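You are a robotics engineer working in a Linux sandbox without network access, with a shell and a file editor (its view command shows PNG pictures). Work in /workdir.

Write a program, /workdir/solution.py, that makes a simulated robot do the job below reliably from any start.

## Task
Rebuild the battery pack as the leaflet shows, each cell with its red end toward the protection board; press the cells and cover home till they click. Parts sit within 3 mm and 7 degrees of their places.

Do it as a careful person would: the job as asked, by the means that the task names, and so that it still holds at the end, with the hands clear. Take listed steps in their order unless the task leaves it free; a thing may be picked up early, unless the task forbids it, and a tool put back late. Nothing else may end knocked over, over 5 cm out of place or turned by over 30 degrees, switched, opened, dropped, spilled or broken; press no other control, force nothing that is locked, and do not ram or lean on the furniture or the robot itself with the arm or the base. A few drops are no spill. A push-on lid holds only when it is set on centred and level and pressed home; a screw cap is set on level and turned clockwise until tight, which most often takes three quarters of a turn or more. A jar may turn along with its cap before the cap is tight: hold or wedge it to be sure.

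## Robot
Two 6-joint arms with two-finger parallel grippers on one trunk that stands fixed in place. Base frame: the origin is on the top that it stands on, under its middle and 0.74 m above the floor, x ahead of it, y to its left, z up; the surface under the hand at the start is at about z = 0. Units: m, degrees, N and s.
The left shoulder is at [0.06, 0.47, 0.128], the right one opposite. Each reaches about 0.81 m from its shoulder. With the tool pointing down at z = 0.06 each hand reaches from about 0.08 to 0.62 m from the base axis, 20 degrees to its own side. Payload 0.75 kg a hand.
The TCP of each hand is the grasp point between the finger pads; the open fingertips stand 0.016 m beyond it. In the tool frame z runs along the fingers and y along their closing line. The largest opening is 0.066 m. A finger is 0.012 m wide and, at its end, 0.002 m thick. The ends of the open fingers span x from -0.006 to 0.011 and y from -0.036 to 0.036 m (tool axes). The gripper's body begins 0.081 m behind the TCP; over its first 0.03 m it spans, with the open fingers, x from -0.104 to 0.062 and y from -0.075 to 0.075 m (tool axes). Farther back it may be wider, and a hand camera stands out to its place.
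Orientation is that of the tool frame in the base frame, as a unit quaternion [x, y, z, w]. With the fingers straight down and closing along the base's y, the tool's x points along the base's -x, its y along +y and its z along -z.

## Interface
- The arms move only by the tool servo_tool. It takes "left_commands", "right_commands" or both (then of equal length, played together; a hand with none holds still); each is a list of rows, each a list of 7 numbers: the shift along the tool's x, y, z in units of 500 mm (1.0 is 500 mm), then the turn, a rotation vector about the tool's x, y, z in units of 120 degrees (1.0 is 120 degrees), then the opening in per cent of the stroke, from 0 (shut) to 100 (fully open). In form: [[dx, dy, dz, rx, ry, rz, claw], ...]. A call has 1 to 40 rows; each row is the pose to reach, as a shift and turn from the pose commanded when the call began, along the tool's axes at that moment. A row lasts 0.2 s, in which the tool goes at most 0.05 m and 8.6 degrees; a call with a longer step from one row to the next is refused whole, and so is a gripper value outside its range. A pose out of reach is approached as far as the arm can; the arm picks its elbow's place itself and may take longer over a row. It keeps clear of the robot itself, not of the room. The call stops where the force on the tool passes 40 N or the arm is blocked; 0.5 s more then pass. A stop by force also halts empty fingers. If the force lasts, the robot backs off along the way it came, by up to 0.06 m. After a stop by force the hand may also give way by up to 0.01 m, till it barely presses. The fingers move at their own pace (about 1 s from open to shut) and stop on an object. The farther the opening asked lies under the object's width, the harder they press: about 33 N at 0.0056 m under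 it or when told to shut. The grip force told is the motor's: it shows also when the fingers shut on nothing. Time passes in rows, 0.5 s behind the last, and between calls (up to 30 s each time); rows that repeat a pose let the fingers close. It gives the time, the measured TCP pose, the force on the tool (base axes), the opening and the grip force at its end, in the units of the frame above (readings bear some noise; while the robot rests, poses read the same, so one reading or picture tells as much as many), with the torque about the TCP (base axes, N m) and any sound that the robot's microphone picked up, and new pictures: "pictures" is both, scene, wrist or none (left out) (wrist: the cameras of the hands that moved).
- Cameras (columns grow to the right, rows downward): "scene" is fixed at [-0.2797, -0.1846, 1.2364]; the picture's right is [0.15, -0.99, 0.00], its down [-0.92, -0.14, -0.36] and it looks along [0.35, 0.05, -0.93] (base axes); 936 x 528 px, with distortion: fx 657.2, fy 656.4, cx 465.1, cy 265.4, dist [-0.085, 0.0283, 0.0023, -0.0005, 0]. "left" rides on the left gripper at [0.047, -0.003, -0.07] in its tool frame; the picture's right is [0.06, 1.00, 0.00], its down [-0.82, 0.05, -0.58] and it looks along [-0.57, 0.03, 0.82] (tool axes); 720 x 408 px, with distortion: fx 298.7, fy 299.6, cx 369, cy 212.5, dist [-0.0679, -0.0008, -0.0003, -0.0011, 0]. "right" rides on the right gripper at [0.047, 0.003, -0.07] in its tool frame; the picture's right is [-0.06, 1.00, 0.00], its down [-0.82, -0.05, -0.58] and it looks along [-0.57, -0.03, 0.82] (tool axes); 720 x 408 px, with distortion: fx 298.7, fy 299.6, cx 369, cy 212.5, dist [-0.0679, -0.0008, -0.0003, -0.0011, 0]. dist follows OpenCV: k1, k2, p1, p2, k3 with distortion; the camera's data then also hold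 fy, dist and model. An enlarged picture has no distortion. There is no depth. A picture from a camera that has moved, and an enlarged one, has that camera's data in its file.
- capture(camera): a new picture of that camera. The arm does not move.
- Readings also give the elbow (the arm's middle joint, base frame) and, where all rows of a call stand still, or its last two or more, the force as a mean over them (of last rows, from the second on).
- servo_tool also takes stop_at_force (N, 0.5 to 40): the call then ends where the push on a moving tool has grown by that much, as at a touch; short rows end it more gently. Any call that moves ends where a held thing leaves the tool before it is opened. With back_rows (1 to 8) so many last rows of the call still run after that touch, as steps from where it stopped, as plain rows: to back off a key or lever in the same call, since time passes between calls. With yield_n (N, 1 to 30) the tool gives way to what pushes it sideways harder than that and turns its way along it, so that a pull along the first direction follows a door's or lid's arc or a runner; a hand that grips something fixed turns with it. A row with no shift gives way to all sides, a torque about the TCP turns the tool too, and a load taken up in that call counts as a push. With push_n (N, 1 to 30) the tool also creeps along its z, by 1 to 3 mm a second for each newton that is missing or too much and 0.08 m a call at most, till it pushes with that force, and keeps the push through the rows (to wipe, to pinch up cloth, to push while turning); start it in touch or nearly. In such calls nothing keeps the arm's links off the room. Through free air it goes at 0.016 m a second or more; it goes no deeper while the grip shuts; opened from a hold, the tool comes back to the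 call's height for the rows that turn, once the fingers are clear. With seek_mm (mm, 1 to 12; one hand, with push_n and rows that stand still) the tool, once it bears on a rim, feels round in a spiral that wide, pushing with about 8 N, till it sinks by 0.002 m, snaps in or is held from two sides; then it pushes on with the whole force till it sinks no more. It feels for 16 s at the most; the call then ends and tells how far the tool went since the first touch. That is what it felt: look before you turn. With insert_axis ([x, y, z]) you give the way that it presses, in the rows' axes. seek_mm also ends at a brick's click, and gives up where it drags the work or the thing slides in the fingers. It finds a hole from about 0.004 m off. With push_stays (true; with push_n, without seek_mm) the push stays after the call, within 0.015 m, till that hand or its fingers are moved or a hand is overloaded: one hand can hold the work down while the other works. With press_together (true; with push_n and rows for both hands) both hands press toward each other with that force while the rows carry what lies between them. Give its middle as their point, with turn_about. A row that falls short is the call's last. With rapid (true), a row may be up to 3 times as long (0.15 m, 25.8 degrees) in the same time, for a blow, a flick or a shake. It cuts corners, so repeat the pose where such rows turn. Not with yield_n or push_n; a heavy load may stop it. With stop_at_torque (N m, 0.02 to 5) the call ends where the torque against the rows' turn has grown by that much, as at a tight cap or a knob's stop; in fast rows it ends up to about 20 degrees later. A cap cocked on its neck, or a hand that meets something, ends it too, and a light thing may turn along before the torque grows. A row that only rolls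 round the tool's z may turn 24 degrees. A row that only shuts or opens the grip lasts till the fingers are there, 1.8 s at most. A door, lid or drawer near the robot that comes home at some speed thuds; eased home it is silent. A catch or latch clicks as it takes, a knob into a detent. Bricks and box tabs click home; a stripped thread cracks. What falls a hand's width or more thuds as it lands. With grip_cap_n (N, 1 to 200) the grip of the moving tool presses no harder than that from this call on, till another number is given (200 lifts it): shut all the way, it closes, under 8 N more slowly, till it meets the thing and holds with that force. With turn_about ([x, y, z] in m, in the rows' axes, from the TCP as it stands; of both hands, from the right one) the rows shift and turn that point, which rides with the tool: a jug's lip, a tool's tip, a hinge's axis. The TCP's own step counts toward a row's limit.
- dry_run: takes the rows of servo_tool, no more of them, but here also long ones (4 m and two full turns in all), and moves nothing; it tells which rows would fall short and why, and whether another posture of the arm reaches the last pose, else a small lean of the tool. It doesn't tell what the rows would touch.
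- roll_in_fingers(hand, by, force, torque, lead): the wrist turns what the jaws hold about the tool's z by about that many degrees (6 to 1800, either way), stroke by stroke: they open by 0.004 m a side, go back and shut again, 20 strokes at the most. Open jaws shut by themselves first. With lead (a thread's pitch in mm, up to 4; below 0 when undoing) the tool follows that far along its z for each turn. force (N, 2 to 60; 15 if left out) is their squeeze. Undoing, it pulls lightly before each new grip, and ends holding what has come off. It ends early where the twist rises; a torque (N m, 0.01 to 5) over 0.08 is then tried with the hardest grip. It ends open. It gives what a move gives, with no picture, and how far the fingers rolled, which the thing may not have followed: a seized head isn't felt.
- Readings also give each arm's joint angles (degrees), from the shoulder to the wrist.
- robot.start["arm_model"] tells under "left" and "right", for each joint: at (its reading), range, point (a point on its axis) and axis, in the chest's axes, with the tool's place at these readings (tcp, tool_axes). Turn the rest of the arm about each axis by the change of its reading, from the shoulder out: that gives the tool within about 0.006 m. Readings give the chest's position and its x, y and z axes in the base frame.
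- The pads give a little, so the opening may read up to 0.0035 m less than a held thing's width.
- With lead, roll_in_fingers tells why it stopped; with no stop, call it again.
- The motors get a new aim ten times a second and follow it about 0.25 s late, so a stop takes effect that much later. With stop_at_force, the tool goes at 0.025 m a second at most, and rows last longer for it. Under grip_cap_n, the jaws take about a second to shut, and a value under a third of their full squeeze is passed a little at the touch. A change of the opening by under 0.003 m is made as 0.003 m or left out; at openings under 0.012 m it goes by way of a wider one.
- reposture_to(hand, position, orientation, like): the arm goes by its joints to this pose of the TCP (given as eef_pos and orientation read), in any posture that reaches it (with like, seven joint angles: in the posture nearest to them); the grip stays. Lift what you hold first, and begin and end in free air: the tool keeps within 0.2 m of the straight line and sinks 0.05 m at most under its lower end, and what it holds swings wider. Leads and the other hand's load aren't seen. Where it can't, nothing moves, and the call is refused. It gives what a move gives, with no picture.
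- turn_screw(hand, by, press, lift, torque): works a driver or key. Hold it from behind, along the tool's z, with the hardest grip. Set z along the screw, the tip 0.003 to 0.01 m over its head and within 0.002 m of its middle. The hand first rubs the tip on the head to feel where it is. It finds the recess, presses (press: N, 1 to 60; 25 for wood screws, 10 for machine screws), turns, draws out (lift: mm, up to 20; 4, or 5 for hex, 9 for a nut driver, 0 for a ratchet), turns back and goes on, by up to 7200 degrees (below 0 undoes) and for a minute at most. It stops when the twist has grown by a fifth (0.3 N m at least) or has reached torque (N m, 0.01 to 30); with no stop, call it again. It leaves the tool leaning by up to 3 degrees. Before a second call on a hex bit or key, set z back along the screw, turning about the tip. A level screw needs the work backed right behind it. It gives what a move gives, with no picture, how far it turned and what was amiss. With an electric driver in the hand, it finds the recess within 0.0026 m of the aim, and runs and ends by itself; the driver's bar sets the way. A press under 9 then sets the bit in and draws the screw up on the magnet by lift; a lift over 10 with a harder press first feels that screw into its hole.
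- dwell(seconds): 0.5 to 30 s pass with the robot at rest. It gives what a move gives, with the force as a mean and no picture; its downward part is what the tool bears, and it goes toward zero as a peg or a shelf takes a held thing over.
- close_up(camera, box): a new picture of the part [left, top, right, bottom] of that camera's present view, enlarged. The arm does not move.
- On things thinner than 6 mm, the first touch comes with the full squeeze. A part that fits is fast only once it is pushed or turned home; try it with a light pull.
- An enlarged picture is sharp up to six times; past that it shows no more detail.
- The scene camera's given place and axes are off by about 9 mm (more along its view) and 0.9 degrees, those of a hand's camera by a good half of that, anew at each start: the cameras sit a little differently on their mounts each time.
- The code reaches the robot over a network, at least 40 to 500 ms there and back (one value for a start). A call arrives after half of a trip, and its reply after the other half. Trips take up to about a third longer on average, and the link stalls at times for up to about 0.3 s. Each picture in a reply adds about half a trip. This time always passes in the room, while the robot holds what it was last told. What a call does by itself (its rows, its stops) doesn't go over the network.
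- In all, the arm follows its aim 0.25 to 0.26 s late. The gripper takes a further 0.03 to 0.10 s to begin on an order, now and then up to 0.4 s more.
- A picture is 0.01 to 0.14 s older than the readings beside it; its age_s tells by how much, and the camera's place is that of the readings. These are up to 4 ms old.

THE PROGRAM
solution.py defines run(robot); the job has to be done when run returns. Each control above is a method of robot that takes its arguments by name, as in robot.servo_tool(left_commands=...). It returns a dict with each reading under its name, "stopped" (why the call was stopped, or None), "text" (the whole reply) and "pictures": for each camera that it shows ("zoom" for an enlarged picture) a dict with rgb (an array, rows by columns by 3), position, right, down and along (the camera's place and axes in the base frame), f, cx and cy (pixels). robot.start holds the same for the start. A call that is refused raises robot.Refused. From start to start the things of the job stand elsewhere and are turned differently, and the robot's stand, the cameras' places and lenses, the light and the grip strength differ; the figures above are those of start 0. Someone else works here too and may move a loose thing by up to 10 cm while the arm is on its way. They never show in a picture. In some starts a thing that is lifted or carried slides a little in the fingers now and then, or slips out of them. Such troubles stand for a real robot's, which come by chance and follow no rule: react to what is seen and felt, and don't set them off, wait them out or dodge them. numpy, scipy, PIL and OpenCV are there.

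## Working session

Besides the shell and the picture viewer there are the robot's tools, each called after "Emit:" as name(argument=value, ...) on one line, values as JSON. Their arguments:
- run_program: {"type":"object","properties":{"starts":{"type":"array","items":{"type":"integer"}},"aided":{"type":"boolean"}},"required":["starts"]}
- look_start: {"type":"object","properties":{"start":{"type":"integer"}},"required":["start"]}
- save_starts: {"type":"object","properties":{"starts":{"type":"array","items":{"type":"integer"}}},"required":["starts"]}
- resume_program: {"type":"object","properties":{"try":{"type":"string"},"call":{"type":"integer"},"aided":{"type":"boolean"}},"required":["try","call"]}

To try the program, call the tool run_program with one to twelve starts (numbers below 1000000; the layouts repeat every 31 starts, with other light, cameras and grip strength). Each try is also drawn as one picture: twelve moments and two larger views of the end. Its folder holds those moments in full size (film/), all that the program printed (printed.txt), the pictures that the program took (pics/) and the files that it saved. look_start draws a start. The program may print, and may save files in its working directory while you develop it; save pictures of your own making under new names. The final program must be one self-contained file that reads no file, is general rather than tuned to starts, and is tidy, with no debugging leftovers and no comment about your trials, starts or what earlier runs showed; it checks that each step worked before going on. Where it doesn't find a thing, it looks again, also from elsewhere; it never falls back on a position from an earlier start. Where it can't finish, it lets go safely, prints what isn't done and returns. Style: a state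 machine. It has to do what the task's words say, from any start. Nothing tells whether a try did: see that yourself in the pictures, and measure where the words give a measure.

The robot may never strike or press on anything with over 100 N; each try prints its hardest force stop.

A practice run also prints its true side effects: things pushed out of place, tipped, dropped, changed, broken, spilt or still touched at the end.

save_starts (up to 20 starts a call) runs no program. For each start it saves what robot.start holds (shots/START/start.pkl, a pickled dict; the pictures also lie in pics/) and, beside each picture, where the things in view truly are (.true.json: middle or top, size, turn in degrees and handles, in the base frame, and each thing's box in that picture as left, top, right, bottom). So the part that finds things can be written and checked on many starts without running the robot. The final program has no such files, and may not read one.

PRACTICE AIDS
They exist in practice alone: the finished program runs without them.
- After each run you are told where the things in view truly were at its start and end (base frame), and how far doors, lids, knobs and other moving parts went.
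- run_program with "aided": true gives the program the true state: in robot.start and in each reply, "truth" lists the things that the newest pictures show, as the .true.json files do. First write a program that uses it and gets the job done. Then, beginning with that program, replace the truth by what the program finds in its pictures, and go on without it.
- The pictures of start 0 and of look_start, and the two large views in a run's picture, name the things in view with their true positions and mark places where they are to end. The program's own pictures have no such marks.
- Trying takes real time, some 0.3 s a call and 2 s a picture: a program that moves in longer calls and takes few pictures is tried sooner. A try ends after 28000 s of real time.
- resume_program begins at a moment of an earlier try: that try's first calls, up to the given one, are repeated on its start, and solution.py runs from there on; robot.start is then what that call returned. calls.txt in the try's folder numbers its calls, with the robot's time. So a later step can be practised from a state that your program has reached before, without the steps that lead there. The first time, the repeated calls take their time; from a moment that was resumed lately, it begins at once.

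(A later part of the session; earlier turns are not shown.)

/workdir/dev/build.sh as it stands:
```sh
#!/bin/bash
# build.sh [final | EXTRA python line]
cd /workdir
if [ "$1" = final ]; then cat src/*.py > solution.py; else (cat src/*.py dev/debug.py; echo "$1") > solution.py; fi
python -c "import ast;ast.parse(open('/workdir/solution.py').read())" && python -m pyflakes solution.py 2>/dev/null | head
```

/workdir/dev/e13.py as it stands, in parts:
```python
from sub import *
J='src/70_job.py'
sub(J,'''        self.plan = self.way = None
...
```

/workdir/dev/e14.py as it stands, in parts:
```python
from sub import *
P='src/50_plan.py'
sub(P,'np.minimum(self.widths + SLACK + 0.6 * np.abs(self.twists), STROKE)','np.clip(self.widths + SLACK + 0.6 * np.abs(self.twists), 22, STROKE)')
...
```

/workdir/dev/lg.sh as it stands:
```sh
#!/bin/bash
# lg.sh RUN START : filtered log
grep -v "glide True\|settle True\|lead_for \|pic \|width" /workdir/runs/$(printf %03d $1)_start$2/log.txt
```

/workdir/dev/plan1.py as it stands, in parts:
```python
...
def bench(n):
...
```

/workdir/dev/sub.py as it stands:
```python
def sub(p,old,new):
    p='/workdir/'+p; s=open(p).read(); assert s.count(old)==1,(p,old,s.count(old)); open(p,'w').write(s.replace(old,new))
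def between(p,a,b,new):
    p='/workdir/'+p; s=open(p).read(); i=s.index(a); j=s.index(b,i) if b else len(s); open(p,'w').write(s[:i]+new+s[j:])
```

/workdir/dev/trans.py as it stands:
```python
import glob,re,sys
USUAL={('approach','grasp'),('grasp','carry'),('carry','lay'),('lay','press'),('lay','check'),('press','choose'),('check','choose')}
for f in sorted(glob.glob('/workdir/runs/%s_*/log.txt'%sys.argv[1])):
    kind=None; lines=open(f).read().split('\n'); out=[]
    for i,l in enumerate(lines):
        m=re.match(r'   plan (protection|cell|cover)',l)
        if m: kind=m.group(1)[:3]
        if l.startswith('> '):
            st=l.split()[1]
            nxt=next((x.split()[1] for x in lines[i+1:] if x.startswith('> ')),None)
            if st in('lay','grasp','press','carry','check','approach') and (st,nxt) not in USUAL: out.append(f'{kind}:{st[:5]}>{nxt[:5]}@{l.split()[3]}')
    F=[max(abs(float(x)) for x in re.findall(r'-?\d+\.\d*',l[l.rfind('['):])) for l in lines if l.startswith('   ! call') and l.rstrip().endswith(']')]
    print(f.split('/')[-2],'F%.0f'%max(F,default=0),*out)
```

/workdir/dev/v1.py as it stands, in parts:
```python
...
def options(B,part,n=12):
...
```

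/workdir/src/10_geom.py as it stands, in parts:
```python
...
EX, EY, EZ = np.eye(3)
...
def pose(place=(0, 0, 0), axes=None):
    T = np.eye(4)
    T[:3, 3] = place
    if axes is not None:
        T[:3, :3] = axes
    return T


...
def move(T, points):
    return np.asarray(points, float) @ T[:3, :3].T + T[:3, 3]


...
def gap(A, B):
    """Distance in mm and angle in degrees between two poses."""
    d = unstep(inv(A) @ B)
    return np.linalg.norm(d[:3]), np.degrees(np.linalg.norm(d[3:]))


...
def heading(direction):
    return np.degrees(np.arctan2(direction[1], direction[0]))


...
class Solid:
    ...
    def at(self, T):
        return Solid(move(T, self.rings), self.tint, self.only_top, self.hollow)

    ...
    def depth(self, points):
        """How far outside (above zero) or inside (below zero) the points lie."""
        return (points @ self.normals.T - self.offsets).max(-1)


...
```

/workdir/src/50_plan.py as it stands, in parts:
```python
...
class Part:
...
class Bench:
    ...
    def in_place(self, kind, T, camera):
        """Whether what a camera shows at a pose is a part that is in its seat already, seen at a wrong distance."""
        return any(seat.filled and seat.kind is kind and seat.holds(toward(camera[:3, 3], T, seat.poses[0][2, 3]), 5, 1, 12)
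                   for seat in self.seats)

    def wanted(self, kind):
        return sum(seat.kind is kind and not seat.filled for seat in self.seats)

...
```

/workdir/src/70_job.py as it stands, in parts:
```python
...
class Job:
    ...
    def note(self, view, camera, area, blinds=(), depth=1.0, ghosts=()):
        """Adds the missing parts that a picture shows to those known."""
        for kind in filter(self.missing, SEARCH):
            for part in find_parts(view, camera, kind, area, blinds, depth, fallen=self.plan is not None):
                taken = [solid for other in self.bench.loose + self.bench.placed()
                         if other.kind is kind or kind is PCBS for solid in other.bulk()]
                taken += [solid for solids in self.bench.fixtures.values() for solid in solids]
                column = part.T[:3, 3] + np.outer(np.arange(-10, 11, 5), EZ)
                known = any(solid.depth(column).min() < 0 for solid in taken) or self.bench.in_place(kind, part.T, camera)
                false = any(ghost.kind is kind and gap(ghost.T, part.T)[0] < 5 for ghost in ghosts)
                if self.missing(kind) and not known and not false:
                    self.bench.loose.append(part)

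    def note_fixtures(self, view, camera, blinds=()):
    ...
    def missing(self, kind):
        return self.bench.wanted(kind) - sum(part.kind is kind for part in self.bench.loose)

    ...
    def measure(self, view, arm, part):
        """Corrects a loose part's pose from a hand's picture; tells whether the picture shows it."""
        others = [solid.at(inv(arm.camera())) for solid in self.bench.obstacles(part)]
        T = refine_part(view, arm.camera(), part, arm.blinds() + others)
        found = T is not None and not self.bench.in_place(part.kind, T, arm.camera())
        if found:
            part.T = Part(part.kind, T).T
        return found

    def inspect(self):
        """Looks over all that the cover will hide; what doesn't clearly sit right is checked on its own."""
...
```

```bash
cd /workdir/dev; python - <<'E'
from sub import *
sub('src/70_job.py','''                taken += [solid for solids in self.bench.fixtures.values() for solid in solids]
                column = part.T[:3, 3] + np.outer(np.arange(-10, 11, 5), EZ)
                known = any(solid.depth(column).min() < 0 for solid in taken) or self.bench.in_place(kind, part.T, camera)
                false = any(ghost.kind is kind and gap(ghost.T, part.T)[0] < 5 for ghost in ghosts)
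                if self.missing(kind) and not known and not false:
                    self.bench.loose.append(part)
''','''                taken += self.bench.fixtures.get("leaflet", [])
                column = part.T[:3, 3] + np.outer(np.arange(-10, 11, 5), EZ)
                known = any(solid.depth(column).min() < 0 for solid in taken) or self.bench.in_place(kind, part.T, camera)
                false = any(ghost.kind is kind and gap(ghost.T, part.T)[0] < 5 for ghost in ghosts)
                if self.missing(kind) and not known and not false and self.bench.beside_tray(part):
                    self.bench.loose.append(part)
''')
sub('src/70_job.py','''            part.T = Part(part.kind, T).T
        return found
''','''            part.T = Part(part.kind, T).T
            self.bench.beside_tray(part)
        return found
''')
sub('src/50_plan.py','''    def wanted(self, kind):
''','''    def beside_tray(self, part):
        """Whether a part may lie outside the tray. That is hard to make out, so it gives way to one that overlaps it."""
        if "tray" not in self.fixtures:
            return True
        tray = self.fixtures["tray"]
        normals, offsets = tray[0].normals[1:-1], tray[0].offsets[1:-1]
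        gaps = (move(part.T, part.kind.points) @ normals.T - offsets).min(0)
        if -30 < gaps.max() < 0:
            self.fixtures["tray"] = [solid.at(pose(gaps.max() * normals[gaps.argmax()])) for solid in tray]
        return gaps.max() > -30

    def wanted(self, kind):
''')
E
cat > v2.py <<'E'
from v1 import *
for n in (4,13):
  for dx in (0,2,-3,-6,-12):
    B=bench(n); B.fixtures['tray']=[s.at(pose((dx,0,0))) for s in B.fixtures['tray']]
    part=min(B.loose,key=lambda p:B.fixtures['tray'][0].depth(move(p.T,p.kind.points)).min())
    a=B.fixtures['tray'][0].middle; B.beside_tray(part)
    print(n,dx,part.T[:3,3],heading(part.T[:3,0]),B.fixtures['tray'][0].middle-a); options(B,part)
E
python v2.py | awk '/^[0-9]/{n=0} n++<3'; for f in $(ls -d ../runs/0{29,31,34,42}_*); do s=${f##*start}; if [ $((s%31)) = 4 -o $((s%31)) = 13 ]; then echo $f; grep -A14 "refine_part (-2[23]" $f/log.txt | grep -v pic | head -9 | cut -c1-200; fi; done
```

```text
4 0 [-231.   58.    9.] 89.99999999990999 [0. 0. 0.]
  29.2 left tw 0 tilt 18 lean -18 back 5 tip [-231.62   58.      7.1 ] rel [ 0.    0.62 -1.9 ]
  29.2 left tw 0 tilt 18 lean 18 back 5 tip [-231.62   58.      7.1 ] rel [ 0.    0.62 -1.9 ]
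4 2 [-231.   58.    9.] 89.99999999990999 [-0.9  0.   0. ]
  33.8 left tw 0 tilt 18 lean 18 back 5 tip [-231.62   58.      7.1 ] rel [ 0.    0.62 -1.9 ]
  33.8 left tw 0 tilt 18 lean -18 back 5 tip [-231.62   58.      7.1 ] rel [ 0.    0.62 -1.9 ]
4 -3 [-231.   58.    9.] 89.99999999990999 [0. 0. 0.]
  18.8 left tw 0 tilt 18 lean 18 back 5 tip [-231.62   58.      7.1 ] rel [ 0.    0.62 -1.9 ]
  18.8 left tw 0 tilt 18 lean -18 back 5 tip [-231.62   58.      7.1 ] rel [ 0.    0.62 -1.9 ]
4 -6 [-231.   58.    9.] 89.99999999990999 [0. 0. 0.]
  11.9 left tw 0 tilt 18 lean 18 back 5 tip [-231.62   58.      7.1 ] rel [ 0.    0.62 -1.9 ]
  11.9 left tw 0 tilt 18 lean -18 back 5 tip [-231.62   58.      7.1 ] rel [ 0.    0.62 -1.9 ]
4 -12 [-231.   58.    9.] 89.99999999990999 [0. 0. 0.]
  5.7 left tw 0 tilt 18 lean 18 back 5 tip [-231.62   58.      7.1 ] rel [ 0.    0.62 -1.9 ]
  5.7 left tw 0 tilt 18 lean -18 back 5 tip [-231.62   58.      7.1 ] rel [ 0.    0.62 -1.9 ]
13 0 [-232.   -4.    9.] -96.00000000026405 [-3.25  0.    0.  ]
  0.6 left tw 0 tilt 0 lean 0 back 0 tip [-232.84  -11.96    2.  ] rel [ 8.  0. -7.]
  0.8 left tw 0 tilt 6 lean 6 back 0 tip [-232.11  -12.03    2.04] rel [ 8.    0.73 -6.96]
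13 2 [-232.   -4.    9.] -96.00000000026405 [-5.25  0.    0.  ]
  0.6 left tw 0 tilt 0 lean 0 back 0 tip [-232.84  -11.96    2.  ] rel [ 8.  0. -7.]
  0.8 left tw 0 tilt 6 lean 6 back 0 tip [-232.11  -12.03    2.04] rel [ 8.    0.73 -6.96]
13 -3 [-232.   -4.    9.] -96.00000000026405 [-0.25  0.    0.  ]
  0.6 left tw 0 tilt 0 lean 0 back 0 tip [-232.84  -11.96    2.  ] rel [ 8.  0. -7.]
  0.8 left tw 0 tilt 6 lean 6 back 0 tip [-232.11  -12.03    2.04] rel [ 8.    0.73 -6.96]
13 -6 [-232.   -4.    9.] -96.00000000026405 [0. 0. 0.]
  0.6 left tw 0 tilt 0 lean 0 back 0 tip [-232.84  -11.96    2.  ] rel [ 8.  0. -7.]
  0.8 left tw 0 tilt 6 lean 6 back 0 tip [-232.11  -12.03    2.04] rel [ 8.    0.73 -6.96]
13 -12 [-232.   -4.    9.] -96.00000000026405 [0. 0. 0.]
  0.6 left tw 0 tilt 0 lean 0 back 0 tip [-232.84  -11.96    2.  ] rel [ 8.  0. -7.]
  0.8 left tw 0 tilt 6 lean 6 back 0 tip [-232.11  -12.03    2.04] rel [ 8.    0.73 -6.96]
../runs/029_start420001
   refine_part (-231.4 -6.1 9.5|y-95.7 p-0.2 r0.0) 0.79/237(e0.99/70)
   plan left 1.62 (-231.3 -5.3 4.6|t8)
> grasp call 143
      glide True (-229.6 -9.0 23.8|t8) [ 2.  -0.9 -0.5] [-0.9 -1.5  1.4]
      settle True [-0.9  0.   0.8] 0.47
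      glide True (-231.4 -5.4 5.9|t8) [-0.1 -0.1  1.4] [-4.1  2.7 12. ]
      settle False [-0.1 -0.1  1.4] 0.44
      glide True (-232.0 -4.3 6.3|t8) [-0.6  1.1 -1. ] [ 0.7 -0.4 -2.3]
      grip True 0 17.00 (-231.9 -4.2 6.4|t8)
../runs/031_start420023
   refine_part (-230.0 57.6 9.1|y89.5 p0.8 r0.0) 0.95/283(e1.00/82)
   plan left 25.42 (-230.7 49.6 7.1|t18)
> grasp call 318
      glide True (-224.3 49.1 25.4|t18) [ 0.3 -0.2 -0.7] [ 5.1 -5.  -1.4]
      settle True [ 0.3 -0.2 -0.7] 0.09
      glide True (-228.7 48.7 9.4|t18) [ 2.  -0.9  2.4] [-1.1 -2.7  6.3]
      settle False [ 2.1 -0.9  2.2] 0.48
      glide True (-230.9 49.3 10.1|t18) [-2.3  0.6 -1.3] [-0.8 -0.8 -2.3]
      grip True 0 17.00 (-231.8 51.0 10.0|t18)
../runs/042_start530011
```

```bash
cd /workdir/dev; ./build.sh; python trans.py '042'
```

```text
042_start530000 F26
042_start530001 F22 cel:carry>recov@80
042_start530002 F25
042_start530003 F26
042_start530004 F27 pro:lay>back_@56 cov:lay>back_@317
042_start530005 F27 pro:carry>recov@51
042_start530006 F25 cov:lay>back_@333
042_start530007 F26 pro:appro>look_@40
042_start530008 F25
042_start530009 F24 cel:carry>recov@81 cel:grasp>choos@197
042_start530010 F23
042_start530011 F16
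```

Emit:
run_program(starts=[530011,530012,530013,530014,530015,530016,530017,530018,530019,530020,530021,530042])

```text
start 530011: the program ran to its end; ended at 593 s after 344 calls; force stops 0; side effects: none; picture: runs/043_start530011/film.png
truly, at the start (base frame, m): green protection board middle [0.197, -0.203, 0.013], turned 85.0 degrees; green cell middle [0.251, 0.15, 0.015], turned -90.0 degrees; green cell middle [0.184, -0.012, 0.012], turned 158.0 degrees; green cell middle [0.25, -0.014, 0.015], turned -86.0 degrees; green cell middle [0.251, -0.15, 0.015], turned 90.0 degrees; green cell middle [0.333, 0.18, 0.015], turned 90.0 degrees; green cell middle [0.391, 0.231, 0.009], turned 0.0 degrees; battery cover middle [0.421, -0.02, 0.014], turned -90.0 degrees; battery shell middle [0.333, 0.0, 0.019], turned -90.0 degrees; beige kit board middle [0.333, 0.0, 0.006], turned -90.0 degrees; battery leaflet middle [0.575, -0.014, 0.133], turned -92.0 degrees; grey tray middle [0.438, 0.375, 0.02], turned -90.0 degrees; yellow cloth middle [0.446, 0.397, 0.023], its own corners [[0.467, 0.285, 0.005], [0.477, 0.4, 0.005], [0.367, 0.472, 0.005], [0.501, 0.364, 0.005]], 21% lying open
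truly, at the end (base frame, m): green protection board middle [0.334, -0.104, 0.028], turned 90.0 degrees; green cell middle [0.348, 0.013, 0.026], turned -90.0 degrees; green cell middle [0.318, 0.013, 0.026], turned -90.0 degrees; green cell middle [0.348, -0.056, 0.026], turned -90.0 degrees; green cell middle [0.318, -0.056, 0.026], turned -89.0 degrees; green cell middle [0.348, 0.082, 0.026], turned -90.0 degrees; green cell middle [0.318, 0.082, 0.026], turned -90.0 degrees; battery cover middle [0.333, 0.0, 0.029], turned -90.0 degrees; yellow cloth middle [0.447, 0.403, 0.023], its own corners [[0.466, 0.292, 0.005], [0.478, 0.406, 0.005], [0.368, 0.48, 0.005], [0.502, 0.37, 0.005]], 21% lying open; grey tray middle [0.438, 0.382, 0.02], turned -90.0 degrees
The pack is assembled.
be su ca ca se ch ba ch ch pr ch pr ch pr ch pr ch pr ch pr ch in ch ta pr ch fi  35 pics 344 calls

start 530012: the program ran to its end; ended at 547 s after 337 calls; force stops 0; side effects: none; picture: runs/043_start530012/film.png
truly, at the start (base frame, m): green protection board middle [0.235, -0.303, 0.01], turned 136.0 degrees; green cell middle [0.151, 0.1, 0.015], turned -90.0 degrees; green cell middle [0.151, 0.0, 0.015], turned 90.0 degrees; green cell middle [0.117, -0.086, 0.014], turned -80.0 degrees; green cell middle [0.135, -0.186, 0.014], turned -25.0 degrees; green cell middle [0.233, 0.13, 0.015], turned 90.0 degrees; green cell middle [0.326, 0.132, 0.014], turned -141.0 degrees; battery cover middle [0.321, -0.07, 0.014], turned -90.0 degrees; battery shell middle [0.233, -0.05, 0.019], turned -90.0 degrees; beige kit board middle [0.233, -0.05, 0.006], turned -90.0 degrees; battery leaflet middle [0.479, -0.055, 0.133], turned -87.0 degrees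; grey tray middle [0.338, 0.325, 0.02], turned -90.0 degrees; yellow cloth middle [0.346, 0.347, 0.023], its own corners [[0.367, 0.235, 0.005], [0.377, 0.349, 0.005], [0.267, 0.422, 0.005], [0.401, 0.314, 0.005]], 21% lying open
truly, at the end (base frame, m): green protection board middle [0.234, -0.153, 0.028], turned 90.0 degrees; green cell middle [0.248, 0.032, 0.026], turned -90.0 degrees; green cell middle [0.248, -0.037, 0.026], turned -90.0 degrees; battery cover middle [0.233, -0.05, 0.029], turned -90.0 degrees; yellow cloth middle [0.346, 0.347, 0.023], its own corners [[0.367, 0.235, 0.005], [0.377, 0.349, 0.005], [0.267, 0.422, 0.005], [0.401, 0.314, 0.005]], 21% lying open; grey tray middle [0.338, 0.325, 0.02], turned -90.0 degrees
The pack is assembled.
be su ca ca se ch ch ch pr ch pr ch pr ch pr ch pr ch pr ch in ch ta ba pr ch fi  36 pics 337 calls

start 530013: the program ran to its end; ended at 575 s after 337 calls; force stops 0; side effects: none; picture: runs/043_start530013/film.png
truly, at the start (base frame, m): green protection board middle [0.176, -0.279, 0.014], turned 34.0 degrees; green cell middle [0.075, 0.089, 0.014], turned -91.0 degrees; green cell middle [0.101, 0.0, 0.015], turned 90.0 degrees; green cell middle [0.084, -0.109, 0.014], turned -155.0 degrees; green cell middle [0.101, -0.2, 0.015], turned 90.0 degrees; green cell middle [0.199, 0.13, 0.014], turned -176.0 degrees; green cell middle [0.314, 0.15, 0.009], turned -82.0 degrees; battery cover middle [0.271, -0.07, 0.014], turned -90.0 degrees; battery leaflet middle [0.427, -0.075, 0.133], turned -89.0 degrees; battery shell middle [0.183, -0.05, 0.019], turned -90.0 degrees; beige kit board middle [0.183, -0.05, 0.006], turned -90.0 degrees; grey tray middle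 [0.288, 0.325, 0.02], turned -90.0 degrees; yellow cloth middle [0.296, 0.346, 0.023], its own corners [[0.317, 0.235, 0.005], [0.327, 0.349, 0.005], [0.217, 0.422, 0.005], [0.351, 0.314, 0.005]], 21% lying open
truly, at the end (base frame, m): green protection board middle [0.183, -0.155, 0.028], turned 90.0 degrees; green cell middle [0.198, 0.032, 0.026], turned -90.0 degrees; green cell middle [0.198, -0.037, 0.026], turned -90.0 degrees; battery cover middle [0.183, -0.05, 0.029], turned -90.0 degrees; yellow cloth middle [0.296, 0.346, 0.023], its own corners [[0.317, 0.235, 0.005], [0.327, 0.349, 0.005], [0.217, 0.422, 0.005], [0.351, 0.314, 0.005]], 21% lying open; grey tray middle [0.288, 0.325, 0.02], turned -90.0 degrees
The pack is assembled.
be su ca ca se ch ch ch pr ch pr ch pr ch pr ch pr ch pr ch in ch ta pr ch fi  34 pics 337 calls

start 530014: the program ran to its end; ended at 585 s after 346 calls; force stops 0; side effects: none; picture: runs/043_start530014/film.png
truly, at the start (base frame, m): green protection board middle [0.285, -0.326, 0.01], turned 91.0 degrees; green cell middle [0.201, 0.1, 0.015], turned -90.0 degrees; green cell middle [0.153, 0.017, 0.009], turned -89.0 degrees; green cell middle [0.18, -0.109, 0.014], turned 85.0 degrees; green cell middle [0.226, -0.202, 0.014], turned 156.0 degrees; green cell middle [0.265, 0.144, 0.014], turned 113.0 degrees; green cell middle [0.415, 0.155, 0.009], turned 103.0 degrees; battery cover middle [0.383, -0.049, 0.014], turned -93.0 degrees; battery shell middle [0.283, -0.05, 0.019], turned -90.0 degrees; battery leaflet middle [0.528, -0.05, 0.133], turned -90.0 degrees; beige kit board middle [0.283, -0.05, 0.006], turned -90.0 degrees; grey tray middle [0.388, 0.325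, 0.02], turned -90.0 degrees; yellow cloth middle [0.396, 0.346, 0.023], its own corners [[0.417, 0.235, 0.005], [0.427, 0.349, 0.005], [0.317, 0.422, 0.005], [0.451, 0.314, 0.005]], 21% lying open
truly, at the end (base frame, m): green protection board middle [0.283, -0.154, 0.028], turned 90.0 degrees; green cell middle [0.298, 0.032, 0.026], turned -90.0 degrees; green cell middle [0.298, -0.037, 0.026], turned -90.0 degrees; green cell middle [0.268, -0.037, 0.026], turned -90.0 degrees; green cell middle [0.268, 0.032, 0.026], turned -90.0 degrees; battery cover middle [0.283, -0.05, 0.029], turned -90.0 degrees; yellow cloth middle [0.395, 0.351, 0.023], its own corners [[0.416, 0.24, 0.005], [0.427, 0.354, 0.005], [0.316, 0.427, 0.005], [0.451, 0.318, 0.005]], 21% lying open; grey tray middle [0.387, 0.329, 0.02], turned -90.0 degrees
The pack is assembled.
be su ca ca se ch ba ba ch ch pr ch pr ch pr ch pr ch pr ch pr ch in ch ta pr ch fi  35 pics 346 calls

start 530015: the program ran to its end; ended at 565 s after 333 calls; force stops 0; side effects: none; picture: runs/043_start530015/film.png
truly, at the start (base frame, m): green protection board middle [0.213, -0.281, 0.013], turned 31.0 degrees; green cell middle [0.151, 0.1, 0.015], turned -90.0 degrees; green cell middle [0.117, 0.021, 0.014], turned -48.0 degrees; green cell middle [0.149, -0.161, 0.014], turned 21.0 degrees; green cell middle [0.115, -0.223, 0.014], turned 136.0 degrees; green cell middle [0.233, 0.13, 0.015], turned 90.0 degrees; green cell middle [0.316, 0.132, 0.014], turned -147.0 degrees; battery cover middle [0.321, -0.07, 0.014], turned -90.0 degrees; battery leaflet middle [0.48, -0.063, 0.133], turned -92.0 degrees; battery shell middle [0.233, -0.05, 0.019], turned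 -90.0 degrees; beige kit board middle [0.233, -0.05, 0.006], turned -90.0 degrees; grey tray middle [0.338, 0.325, 0.02], turned -90.0 degrees; yellow cloth middle [0.346, 0.347, 0.023], its own corners [[0.367, 0.235, 0.005], [0.377, 0.349, 0.005], [0.267, 0.422, 0.005], [0.401, 0.314, 0.005]], 21% lying open
truly, at the end (base frame, m): green protection board middle [0.233, -0.153, 0.028], turned 90.0 degrees; green cell middle [0.248, -0.037, 0.026], turned -90.0 degrees; green cell middle [0.248, 0.032, 0.026], turned -90.0 degrees; battery cover middle [0.233, -0.05, 0.029], turned -90.0 degrees; yellow cloth middle [0.346, 0.347, 0.023], its own corners [[0.367, 0.235, 0.005], [0.377, 0.349, 0.005], [0.267, 0.422, 0.005], [0.401, 0.314, 0.005]], 21% lying open; grey tray middle [0.338, 0.325, 0.02], turned -90.0 degrees
The pack is assembled.
be su ca ca se ch ch ch pr ch pr ch pr ch pr ch pr ch pr ch in ch ta pr ch fi  34 pics 333 calls

start 530016: the program ran to its end; ended at 637 s after 338 calls; force stops 0; side effects: none; picture: runs/043_start530016/film.png
truly, at the start (base frame, m): green protection board middle [0.085, -0.247, 0.01], turned -136.0 degrees; green cell middle [0.151, 0.1, 0.015], turned -90.0 degrees; green cell middle [0.111, 0.007, 0.014], turned 18.0 degrees; green cell middle [0.138, -0.059, 0.016], turned -36.0 degrees; green cell middle [0.137, -0.208, 0.014], turned -179.0 degrees; green cell middle [0.232, 0.119, 0.014], turned 9.0 degrees; green cell middle [0.339, 0.124, 0.014], turned 135.0 degrees; battery cover middle [0.321, -0.07, 0.014], turned -90.0 degrees; battery shell middle [0.233, -0.05, 0.019], turned -90.0 degrees; beige kit board middle [0.233, -0.05, 0.006], turned -90.0 degrees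; battery leaflet middle [0.478, -0.05, 0.133], turned -90.0 degrees; grey tray middle [0.338, 0.325, 0.02], turned -90.0 degrees; yellow cloth middle [0.346, 0.347, 0.023], its own corners [[0.367, 0.235, 0.005], [0.377, 0.349, 0.005], [0.267, 0.422, 0.005], [0.401, 0.314, 0.005]], 21% lying open
truly, at the end (base frame, m): green protection board middle [0.233, -0.154, 0.028], turned -90.0 degrees; green cell middle [0.218, -0.037, 0.026], turned -90.0 degrees; green cell middle [0.218, -0.106, 0.026], turned -90.0 degrees; green cell middle [0.248, -0.106, 0.026], turned -90.0 degrees; green cell middle [0.248, 0.032, 0.026], turned -90.0 degrees; green cell middle [0.248, -0.037, 0.026], turned -90.0 degrees; battery cover middle [0.233, -0.05, 0.029], turned -90.0 degrees; yellow cloth middle [0.346, 0.347, 0.023], its own corners [[0.367, 0.235, 0.005], [0.377, 0.349, 0.005], [0.267, 0.422, 0.005], [0.401, 0.314, 0.005]], 21% lying open; grey tray middle [0.338, 0.325, 0.02], turned -90.0 degrees
The pack is assembled.
be su ca ca se ch ch ch pr ch pr ch pr ch pr ch pr ch pr ch in ch ta pr ch fi  33 pics 338 calls

start 530017: the program ran to its end; ended at 656 s after 345 calls; force stops 0; side effects: none; picture: runs/043_start530017/film.png
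truly, at the start (base frame, m): green protection board middle [0.188, -0.314, 0.015], turned -108.0 degrees; green cell middle [0.201, 0.05, 0.015], turned -90.0 degrees; green cell middle [0.158, -0.084, 0.013], turned 8.0 degrees; green cell middle [0.174, -0.162, 0.014], turned 35.0 degrees; green cell middle [0.185, -0.255, 0.014], turned -4.0 degrees; green cell middle [0.311, 0.089, 0.014], turned 82.0 degrees; green cell middle [0.416, 0.08, 0.009], turned 87.0 degrees; battery cover middle [0.371, -0.12, 0.014], turned -90.0 degrees; battery shell middle [0.283, -0.1, 0.019], turned -90.0 degrees; beige kit board middle [0.283, -0.1, 0.006], turned -90.0 degrees; battery leaflet middle [0.528, -0.1, 0.133], turned -90.0 degrees; grey tray middle [0.388, 0.275, 0.02], turned -90.0 degrees; yellow cloth middle [0.396, 0.297, 0.023], its own corners [[0.417, 0.185, 0.005], [0.427, 0.299, 0.005], [0.317, 0.372, 0.005], [0.451, 0.264, 0.005]], 21% lying open
truly, at the end (base frame, m): green protection board middle [0.284, -0.203, 0.028], turned -90.0 degrees; green cell middle [0.268, -0.086, 0.026], turned -90.0 degrees; green cell middle [0.268, -0.155, 0.026], turned -90.0 degrees; green cell middle [0.298, -0.155, 0.026], turned -89.0 degrees; green cell middle [0.298, -0.086, 0.026], turned -90.0 degrees; green cell middle [0.298, -0.017, 0.026], turned -90.0 degrees; green cell middle [0.268, -0.017, 0.026], turned -90.0 degrees; battery cover middle [0.283, -0.099, 0.029], turned -90.0 degrees; yellow cloth middle [0.396, 0.297, 0.023], its own corners [[0.417, 0.185, 0.005], [0.427, 0.299, 0.005], [0.317, 0.372, 0.005], [0.451, 0.264, 0.005]], 21% lying open; grey tray middle [0.388, 0.275, 0.02], turned -90.0 degrees
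The pack is assembled.
be su ca ca se ch ch ch re su se ch pr ch pr ch pr ch pr ch pr ch pr ch in ch ta pr ch pr ch fi  36 pics 345 calls

start 530018: the program ran to its end; ended at 755 s after 363 calls; force stops 0; side effects: none; picture: runs/043_start530018/film.png
truly, at the start (base frame, m): green protection board middle [0.211, -0.297, 0.01], turned 164.0 degrees; green cell middle [0.124, 0.076, 0.014], turned -134.0 degrees; green cell middle [0.105, 0.009, 0.013], turned 0.0 degrees; green cell middle [0.019, -0.181, 0.009], turned 121.0 degrees; green cell middle [0.135, -0.215, 0.014], turned 44.0 degrees; green cell middle [0.233, 0.13, 0.015], turned 90.0 degrees; green cell middle [0.308, 0.13, 0.015], turned -90.0 degrees; battery cover middle [0.321, -0.07, 0.014], turned -90.0 degrees; battery shell middle [0.233, -0.05, 0.019], turned -90.0 degrees; beige kit board middle [0.233, -0.05, 0.006], turned -90.0 degrees; battery leaflet middle [0.473, -0.044, 0.133], turned -91.0 degrees; grey tray middle [0.338, 0.325, 0.02], turned -90.0 degrees; yellow cloth middle [0.346, 0.346, 0.023], its own corners [[0.367, 0.235, 0.005], [0.377, 0.349, 0.005], [0.267, 0.422, 0.005], [0.401, 0.314, 0.005]], 21% lying open
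truly, at the end (base frame, m): green protection board middle [0.233, -0.154, 0.028], turned 90.0 degrees; green cell middle [0.248, -0.037, 0.026], turned -90.0 degrees; green cell middle [0.248, 0.032, 0.026], turned -90.0 degrees; battery cover middle [0.233, -0.05, 0.029], turned -90.0 degrees; yellow cloth middle [0.346, 0.346, 0.023], its own corners [[0.367, 0.235, 0.005], [0.377, 0.349, 0.005], [0.267, 0.422, 0.005], [0.401, 0.314, 0.005]], 21% lying open; grey tray middle [0.338, 0.325, 0.02], turned -90.0 degrees
The pack is assembled.
be su ca ca se ch ch ch pr ch re su se ch pr ch pr ch pr ch pr ch pr ch in ch ta pr ch fi  37 pics 363 calls

start 530019: the program ran to its end; ended at 647 s after 332 calls; force stops 0; side effects: none; picture: runs/043_start530019/film.png
truly, at the start (base frame, m): green protection board middle [0.28, -0.251, 0.01], turned 119.0 degrees; green cell middle [0.17, 0.144, 0.014], turned -85.0 degrees; green cell middle [0.201, 0.05, 0.015], turned 90.0 degrees; green cell middle [0.086, -0.006, 0.009], turned -102.0 degrees; green cell middle [0.201, -0.15, 0.015], turned 90.0 degrees; green cell middle [0.283, 0.18, 0.015], turned 90.0 degrees; green cell middle [0.361, 0.171, 0.014], turned 15.0 degrees; battery cover middle [0.371, -0.02, 0.014], turned -90.0 degrees; battery shell middle [0.283, 0.0, 0.019], turned -90.0 degrees; beige kit board middle [0.283, 0.0, 0.006], turned -90.0 degrees; battery leaflet middle [0.526, 0.002, 0.133], turned -91.0 degrees; grey tray middle [0.388, 0.375, 0.02], turned -90.0 degrees; yellow cloth middle [0.396, 0.397, 0.023], its own corners [[0.417, 0.285, 0.005], [0.427, 0.399, 0.005], [0.317, 0.472, 0.005], [0.451, 0.364, 0.005]], 21% lying open
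truly, at the end (base frame, m): green protection board middle [0.284, -0.103, 0.028], turned 90.0 degrees; green cell middle [0.298, 0.013, 0.026], turned -90.0 degrees; green cell middle [0.298, 0.082, 0.026], turned -90.0 degrees; battery cover middle [0.283, 0.0, 0.029], turned -90.0 degrees; yellow cloth middle [0.396, 0.397, 0.023], its own corners [[0.417, 0.285, 0.005], [0.427, 0.399, 0.005], [0.317, 0.472, 0.005], [0.451, 0.364, 0.005]], 21% lying open; grey tray middle [0.388, 0.375, 0.02], turned -90.0 degrees
The pack is assembled.
be su ca ca se ch ch ch pr ch pr ch pr ch pr ch pr ch pr ch in ch ta pr ch fi  33 pics 332 calls

start 530020: the program ran to its end; ended at 747 s after 423 calls; force stops 0; side effects: none; picture: runs/043_start530020/film.png
truly, at the start (base frame, m): green protection board middle [0.2, -0.231, 0.013], turned 146.0 degrees; green cell middle [0.201, 0.131, 0.015], turned 83.0 degrees; green cell middle [0.201, 0.05, 0.015], turned 90.0 degrees; green cell middle [0.116, 0.033, 0.009], turned -101.0 degrees; green cell middle [0.148, -0.168, 0.013], turned -176.0 degrees; green cell middle [0.279, 0.232, 0.009], turned 174.0 degrees; green cell middle [0.358, 0.18, 0.015], turned -90.0 degrees; battery cover middle [0.371, -0.02, 0.014], turned -90.0 degrees; battery shell middle [0.283, 0.0, 0.019], turned -90.0 degrees; beige kit board middle [0.283, 0.0, 0.006], turned -90.0 degrees; battery leaflet middle [0.529, -0.049, 0.133], turned -93.0 degrees; grey tray middle [0.388, 0.375, 0.02], turned -90.0 degrees; yellow cloth middle [0.396, 0.397, 0.023], its own corners [[0.417, 0.285, 0.005], [0.427, 0.399, 0.005], [0.317, 0.472, 0.005], [0.451, 0.364, 0.005]], 21% lying open
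truly, at the end (base frame, m): green protection board middle [0.283, -0.103, 0.028], turned 90.0 degrees; green cell middle [0.298, 0.013, 0.026], turned -91.0 degrees; green cell middle [0.268, -0.056, 0.026], turned -89.0 degrees; green cell middle [0.268, 0.082, 0.026], turned -90.0 degrees; green cell middle [0.298, 0.082, 0.026], turned -90.0 degrees; battery cover middle [0.283, 0.0, 0.029], turned -90.0 degrees; yellow cloth middle [0.396, 0.397, 0.023], its own corners [[0.416, 0.286, 0.005], [0.427, 0.4, 0.005], [0.317, 0.473, 0.005], [0.451, 0.365, 0.005]], 22% lying open; grey tray middle [0.388, 0.376, 0.02], turned -90.0 degrees
The pack is assembled.
be su ca ca se ch ch ch pr ch pr ch re su se ch pr ch pr ch pr ch pr ch in ch ta re su se ch ta pr ch fi  50 pics 423 calls

start 530021: the program ran to its end; ended at 596 s after 332 calls; force stops 0; side effects: none; picture: runs/043_start530021/film.png
truly, at the start (base frame, m): green protection board middle [0.262, -0.301, 0.015], turned 156.0 degrees; green cell middle [0.15, 0.022, 0.009], turned 82.0 degrees; green cell middle [0.201, -0.05, 0.015], turned 90.0 degrees; green cell middle [0.2, -0.129, 0.016], turned 73.0 degrees; green cell middle [0.173, -0.27, 0.014], turned 34.0 degrees; green cell middle [0.269, 0.088, 0.014], turned 164.0 degrees; green cell middle [0.375, 0.079, 0.014], turned -3.0 degrees; battery cover middle [0.371, -0.12, 0.014], turned -90.0 degrees; yellow cloth middle [0.396, 0.296, 0.023], its own corners [[0.417, 0.185, 0.005], [0.427, 0.299, 0.005], [0.317, 0.372, 0.005], [0.451, 0.264, 0.005]], 21% lying open; grey tray middle [0.388, 0.275, 0.02], turned -90.0 degrees; battery leaflet middle [0.528, -0.1, 0.133], turned -90.0 degrees; battery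 shell middle [0.283, -0.1, 0.019], turned -90.0 degrees
truly, at the end (base frame, m): green protection board middle [0.283, -0.204, 0.028], turned 90.0 degrees; green cell middle [0.268, -0.087, 0.026], turned -90.0 degrees; green cell middle [0.298, -0.018, 0.026], turned -90.0 degrees; battery cover middle [0.283, -0.1, 0.029], turned -90.0 degrees; yellow cloth middle [0.396, 0.296, 0.023], its own corners [[0.417, 0.185, 0.005], [0.427, 0.299, 0.005], [0.317, 0.372, 0.005], [0.451, 0.264, 0.005]], 21% lying open; grey tray middle [0.388, 0.275, 0.02], turned -90.0 degrees; battery shell middle [0.283, -0.1, 0.019], turned -90.0 degrees; beige kit board middle [0.283, -0.1, 0.006], turned -90.0 degrees
The pack is assembled.
be su ca ca se ch ch ch pr ch pr ch pr ch pr ch pr ch pr ch in ch ta pr ch fi  33 pics 332 calls

start 530042: the program ran to its end; ended at 842 s after 468 calls; force stops 0; side effects: none; picture: runs/043_start530042/film.png
truly, at the start (base frame, m): green protection board middle [0.197, -0.203, 0.013], turned 85.0 degrees; green cell middle [0.251, 0.15, 0.015], turned -90.0 degrees; green cell middle [0.184, -0.012, 0.012], turned 158.0 degrees; green cell middle [0.25, -0.014, 0.015], turned -86.0 degrees; green cell middle [0.251, -0.15, 0.015], turned 90.0 degrees; green cell middle [0.333, 0.18, 0.015], turned 90.0 degrees; green cell middle [0.391, 0.231, 0.009], turned 0.0 degrees; battery cover middle [0.421, -0.02, 0.014], turned -90.0 degrees; battery shell middle [0.333, 0.0, 0.019], turned -90.0 degrees; beige kit board middle [0.333, 0.0, 0.006], turned -90.0 degrees; battery leaflet middle [0.575, -0.014, 0.133], turned -92.0 degrees; grey tray middle [0.438, 0.375, 0.02], turned -90.0 degrees;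 yellow cloth middle [0.446, 0.396, 0.023], its own corners [[0.467, 0.285, 0.005], [0.477, 0.399, 0.005], [0.367, 0.472, 0.005], [0.501, 0.364, 0.005]], 21% lying open
truly, at the end (base frame, m): green protection board middle [0.333, -0.104, 0.028], turned 90.0 degrees; green cell middle [0.348, 0.082, 0.026], turned -90.0 degrees; green cell middle [0.348, -0.056, 0.026], turned -90.0 degrees; green cell middle [0.318, -0.056, 0.026], turned -89.0 degrees; green cell middle [0.318, 0.013, 0.026], turned -90.0 degrees; green cell middle [0.318, 0.082, 0.026], turned -90.0 degrees; battery cover middle [0.333, 0.0, 0.029], turned -90.0 degrees; yellow cloth middle [0.448, 0.407, 0.023], its own corners [[0.467, 0.295, 0.005], [0.479, 0.409, 0.005], [0.37, 0.484, 0.005], [0.503, 0.374, 0.005]], 21% lying open; grey tray middle [0.439, 0.386, 0.02], turned -91.0 degrees
The pack is assembled.
be su ca ca se ch ch ch pr ch re su se ch pr ch pr ch pr ch pr ch re su se ch pr ch in ch ta re su se ch ta pr ch fi  62 pics 468 calls
```

```bash
cd /workdir/dev; python trans.py '043'; grep -c beside_tray ../solution.py; ./lg.sh 43 530042 | grep -B7 -A12 "^> recover" | cut -c1-230
```

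```text
043_start530011 F26 pro:lay>back_@53
043_start530012 F23 cov:lay>back_@302
043_start530013 F25
043_start530014 F24 pro:lay>back_@53 pro:lay>back_@66
043_start530015 F22
043_start530016 F17
043_start530017 F34 cel:carry>recov@76 cov:press>check@318 cov:check>press@329
043_start530018 F24 cel:carry>recov@120
043_start530019 F18
043_start530020 F17 cel:carry>recov@208 cov:carry>recov@377
043_start530021 F23
043_start530042 F27 cel:carry>recov@123 cel:carry>recov@308 cov:carry>recov@418
3
> approach call 110
   refine_part (-180.3 -0.3 14.8|y-179.9 p-0.5 r0.0) 0.86/243(e0.68/80)
   plan left 0.75 (-180.2 -0.3 7.8|t0)
> grasp call 115
      grip True 0 16.80 (-180.6 -0.1 7.1|t0)
> carry call 123
   ! call 126 left stopped in row 5 (left hand): the held thing left the tool; the commanded pose is now the measured one ['stopped in row 5 (left hand): the held thing left the tool; the commanded pose is now the measured one'] [
> recover call 126
      grip True 25.00 24.80 (-113.7 13.5 56.5|t6)
> survey call 128
   find_shell (0.1 -0.2 0.5|y0.0 p0.0 r-0.3) 0.82/861(e0.79/306) 0.43/862(e0.06/309) 0.36/862(e0.05/306)
   loose ce(-149.8 -82.1 14.1|y-0.3 p-0.0 r-0.0) ce(150.2 -82.1 14.1|y-179.8 p-0.0 r0.0) ce(11.7 -149.5 9.1|y-110.8 p-0.0 r0.0) ce(-213.5 26.3 14.1|y83.9 p0.0 r0.0) co(20.2 88.8 4.7|y0.0 p0.1 r0.0)
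> search call 131
   loose ce(-149.8 -82.1 14.1|y-0.3 p-0.0 r-0.0) ce(150.2 -82.1 14.1|y-179.8 p-0.0 r0.0) ce(11.7 -149.5 9.1|y-110.8 p-0.0 r0.0) ce(-213.5 26.3 14.1|y83.9 p0.0 r0.0) co(20.2 88.8 4.7|y0.0 p0.1 r0.0) ce(-231.0 59.7 7.3|y90.4 p-0.6 r
> choose call 151
   plan cell 3 of the far row left 0.69 (-149.8 -82.1 14.1|y-0.3 p-0.0 r-0.0) (-149.8 -82.1 7.1|t0) try 2 twist 0
> approach call 151
   refine_part (-148.7 -82.0 14.3|y0.1 p-0.3 r0.0) 0.86/240(e0.68/75)
   plan left 0.79 (-148.7 -82.0 7.3|t0)
> grasp call 154
--
   plan left 31.98 (-231.6 52.3 7.6|t18)
> grasp call 301
      settle False [ 2.1 -1.   2.5] 0.21
      grip True 0 16.80 (-228.8 51.6 9.1|t18)
   ! call 308 left stopped in row 8 (left hand): the held thing left the tool; the commanded pose is now the measured one ['stopped in row 8 (left hand): the held thing left the tool; the commanded pose is now the measured one'] [
      glide False (-225.4 55.0 49.0|t19) [ -9.6   1.6 -15. ] [ 2.9 -3.3  0. ]
> carry call 308
> recover call 308
      grip True 25.00 24.80 (-225.2 54.8 48.9|t19)
> survey call 310
   find_shell (0.2 0.0 0.1|y-0.0 p0.1 r-0.2) 0.80/982(e0.81/320) 0.40/980(e0.02/322) 0.37/982(e0.05/319)
   loose co(20.2 88.8 4.7|y-0.0 p0.1 r0.0)
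> search call 313
   loose co(20.2 88.8 4.7|y-0.0 p0.1 r0.0) ce(-237.5 64.5 7.2|y92.7 p0.2 r0.0)
> choose call 347
   plan cell 3 of the near row left 21.25 (-237.5 64.5 7.2|y92.7 p0.2 r0.0) (-238.0 56.5 5.3|t24) try 2 twist 0
> approach call 347
   refine_part (-236.9 63.1 9.1|y93.5 p-1.8 r0.0) 0.83/247(e0.96/72)
   plan left 18.03 (-238.0 55.5 5.7|t25)
> grasp call 352
--
   fit_shell [ 0.1  0.2  0.1 -0.   0.2 -0. ] 0.91/941(e0.74/232)
> approach call 403
   refine_part (20.4 88.3 5.0|y-0.0 p-0.2 r0.0) 0.79/568(e1.00/70)
   plan right 0.85 (20.4 88.3 11.0|t8)
> grasp call 406
      grip True 0 56.40 (19.0 88.0 10.5|t8)
> carry call 418
> recover call 418
      grip True 65.00 64.80 (25.2 86.2 62.1|t8)
> survey call 420
   find_shell (0.3 0.1 0.1|y-0.0 p0.1 r-0.2) 0.83/1013(e0.82/325) 0.43/1010(e0.02/327) 0.48/1020(e0.22/330)
   loose co(26.7 82.7 4.7|y2.1 p0.1 r0.0)
> search call 423
   loose co(26.7 82.7 4.7|y2.1 p0.1 r0.0)
> choose call 423
   plan cover right 0.73 (26.7 82.7 4.7|y2.1 p0.1 r0.0) (26.7 82.7 10.7|t8) try 3 twist 0
> take_aim call 423
   fit_shell [ 0.1 -0.   0.   0.   0.1  0. ] 0.89/948(e0.72/238)
> approach call 427
   refine_part (26.8 82.0 5.0|y2.0 p-0.2 r-0.1) 0.81/570(e1.00/70)
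```

```bash
cd /workdir/dev; ./lg.sh 43 530020 | grep -B7 -A12 "^> recover" | cut -c1-230; echo; awk '/plan cover/{f=1} f' ../runs/043_start530017/log.txt | grep -v "pic " | sed -n '/^> lay/,$p' | cut -c1-200
```

```text
   refine_part (-231.8 -6.2 9.1|y-96.0 p0.6 r-0.0) 0.92/266(e0.90/80)
   plan left 1.51 (-231.7 -5.5 3.2|t7)
> grasp call 200
      settle False [ 1.4 -0.8  3. ] 0.17
      grip True 0 18.00 (-227.1 -6.4 6.3|t8)
> carry call 208
   ! call 210 left stopped in row 9 (left hand): the held thing left the tool; the commanded pose is now the measured one ['stopped in row 9 (left hand): the held thing left the tool; the commanded pose is now the measured one'] [
> recover call 210
      grip True 25.00 25.00 (-136.9 15.8 68.4|t4)
> survey call 212
   find_shell (0.1 -0.3 1.5|y-0.1 p0.3 r-0.5) 0.81/862(e0.77/314) 0.42/865(e0.06/316) 0.36/870(e0.05/311)
   loose ce(-50.6 -81.7 14.1|y-179.9 p0.0 r0.0) ce(-33.1 -167.7 9.1|y-9.5 p-0.0 r-0.0) ce(-131.5 -81.4 14.1|y173.9 p-0.0 r0.0) ce(-167.0 7.2 14.1|y-65.8 p0.1 r-0.0) co(20.1 88.9 4.7|y0.1 p0.0 r-0.1)
> search call 215
   loose ce(-50.6 -81.7 14.1|y-179.9 p0.0 r0.0) ce(-33.1 -167.7 9.1|y-9.5 p-0.0 r-0.0) ce(-131.5 -81.4 14.1|y173.9 p-0.0 r0.0) ce(-167.0 7.2 14.1|y-65.8 p0.1 r-0.0) co(20.1 88.9 4.7|y0.1 p0.0 r-0.1)
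> choose call 215
   plan cell 2 of the far row left 1.33 (-131.5 -81.4 14.1|y173.9 p-0.0 r0.0) (-139.4 -80.5 7.1|t0) try 2 twist 0
> approach call 215
   refine_part (-129.9 -82.6 14.1|y174.0 p-0.6 r0.0) 0.98/278(e0.99/82)
   plan left 1.46 (-137.8 -81.8 7.0|t1)
> grasp call 218
--
   plan right 0.33 (20.2 88.2 11.0|t0)
> grasp call 370
      settle False [-1.   0.4 -1.8] 0.26
      grip True 0 56.40 (19.2 89.5 11.2|t1)
   ! call 377 right stopped in row 8 (right hand): the held thing left the tool; the commanded pose is now the measured one ['stopped in row 8 (right hand): the held thing left the tool; the commanded pose is now the measured one'
      glide False (19.3 87.4 64.2|t1) [ 0.2 -1.7 -4. ] [-5.2 -7.9 -1.1]
> carry call 377
> recover call 377
      grip True 65.00 65.30 (18.8 88.4 64.3|t1)
> survey call 379
   find_shell (0.1 -0.2 1.6|y-0.1 p0.2 r-0.4) 0.79/979(e0.72/322) 0.46/986(e0.22/320) 0.39/982(e0.02/325)
   loose co(20.2 90.1 4.7|y-0.5 p0.0 r-0.1)
> search call 382
   loose co(20.2 90.1 4.7|y-0.5 p0.0 r-0.1)
> choose call 382
   plan cover right 0.30 (20.2 90.1 4.7|y-0.5 p0.0 r-0.1) (20.2 90.1 10.7|t0) try 3 twist 0
> take_aim call 382
   fit_shell [ 0.2 -0.1  0.7 -0.   0.2 -0. ] 0.92/970(e0.75/232)
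> approach call 386
   refine_part (20.6 89.4 5.0|y-0.6 p0.3 r0.2) 0.97/679(e1.00/60)

> lay call 308
      glide True (-0.8 -0.3 54.0|t1) [-0.8 -0.4  2.9] [-0.2  1.7  1.8]
      settle False [ 0.1 -0.5 -0.9] 0.23
      glide True (0.6 1.4 43.2|t0) [0.6 1.3 0.1] [-0.2  1.2  2.2]
      settle False [ 0.4  0.1 -1.2] 0.39
      glide True (-0.7 1.0 39.2|t1) [-0.7  0.8  1.1] [1.2 0.9 1.5]
      settle True [ 0.4 -0.  -0.6] 0.41
      glide True (-2.4 0.1 32.3|t1) [-2.4 -0.   6.2] [-0.5  1.1 10.9]
      grip True 65.00 65.40 (-2.5 0.5 29.0|t1)
      glide True (0.3 -1.3 55.7|t0) [ 2.8 -1.9 -3.3] [-0.6 -0.2 -3. ]
> press call 318
      settle True [-0.5  0.6  0.8] 0.36
      glide True (-2.3 1.4 44.6|t1) [-2.1  1.3  2.1] [-0.4  1.5  1.9]
      lead_for [-0.   0.6  0.4  0.1 -0.   0. ] 9 (-2.3 1.4 44.6|t1) [-0.4  1.5  1.9]
      lead_for [-0.   1.1  0.7  0.2 -0.1 -0. ] 15 (-1.6 1.1 42.2|t0) [-0.2  0.6  8.6]
      lead_for [-0.   1.5  0.9  0.3 -0.1 -0. ] 21 (-1.7 1.1 41.9|t0) [ 0.3  0.9 15.3]
      lead_for [-0.   2.   1.3  0.3 -0.1 -0. ] 28 (-1.6 1.2 42.0|t1) [-1.5 -1.9 20.9]
   ! call 325 right None [] [-0.9 -1.5 22.9]
      lead_for [-0.   2.5  1.6  0.3 -0.2 -0. ] 35 (-1.6 1.2 42.0|t1) [-0.9 -1.5 22.9]
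   ! call 326 right None [] [-2.  -2.  26.6]
      lead_for [-0.   3.   1.9  0.3 -0.2 -0. ] 42 (-1.6 1.2 42.0|t1) [-2.  -2.  26.6]
   ! call 327 right None [] [-0.6 -1.4 34.3]
      glide True (-0.0 0.6 60.9|t1) [ 1.8 -0.5 -1.4] [ 0.3 -1.5 -3.3]
> check call 329
   fit_shell [-0.   0.3  0.3  0.   0.4 -0.1] 0.99/205(e1.00/4)
   fit_shell [ 0.3  0.3  0.4  0.3  0.6 -0.1] 0.98/164(e1.00/3)
   fit_shell [ 0.3  0.3  0.4  0.3  0.6 -0.1] 0.98/164(e1.00/3)
   find_seated True cover (-0.0 0.5 20.2|y0.1 p-0.1 r0.4) 0.85/725(e1.00/76)
> press call 332
      settle True [-0.9  0.2  0.3] 0.58
      glide True (-72.5 0.9 44.0|t1) [-2.5  0.9  2. ] [0.8 0.1 1.5]
      lead_for [-0.   0.7  0.4  0.1 -0.   0. ] 9 (-72.5 0.9 44.0|t1) [0.8 0.1 1.5]
      lead_for [-0.   1.2  0.7  0.2 -0.1 -0. ] 15 (-70.4 -0.1 38.9|t0) [ 0.1 -0.4  5.9]
      lead_for [-0.   1.7  1.   0.3 -0.1  0. ] 21 (-70.6 0.0 38.7|t0) [ 1.1  0.4 17.1]
      lead_for [-0.   2.2  1.3  0.5 -0.1  0. ] 28 (-70.8 0.1 38.6|t1) [ 0.3 -0.9 21.1]
   ! call 340 right None ['heard: snap'] [ 0.6 -1.3 25.3]
      lead_for [-0.   2.8  1.6  0.6 -0.2  0. ] 35 (-70.5 0.0 38.1|t0) [ 0.6 -1.3 25.3]
   ! call 341 right None [] [-0.5 -5.8 28.7]
      glide True (-69.3 -0.9 58.8|t0) [-1.3  0.3  0.3] [ 0.6 -0.9 -4.9]
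> choose call 343
   plan cover right 0.08 (20.5 88.2 5.0|y0.0 p-0.1 r0.2) (20.5 88.2 11.0|t0) try 2 twist 0
> finish call 343
cpu {'begin': 0, 'survey': 4, 'calibrate': 15, 'search': 0, 'choose': 76, 'approach': 23, 'grasp': 0, 'carry': 1, 'lay': 0, 'check': 1, 'recover': 0, 'press': 1, 'inspect': 0, 'take_aim': 0, 'finish':
```

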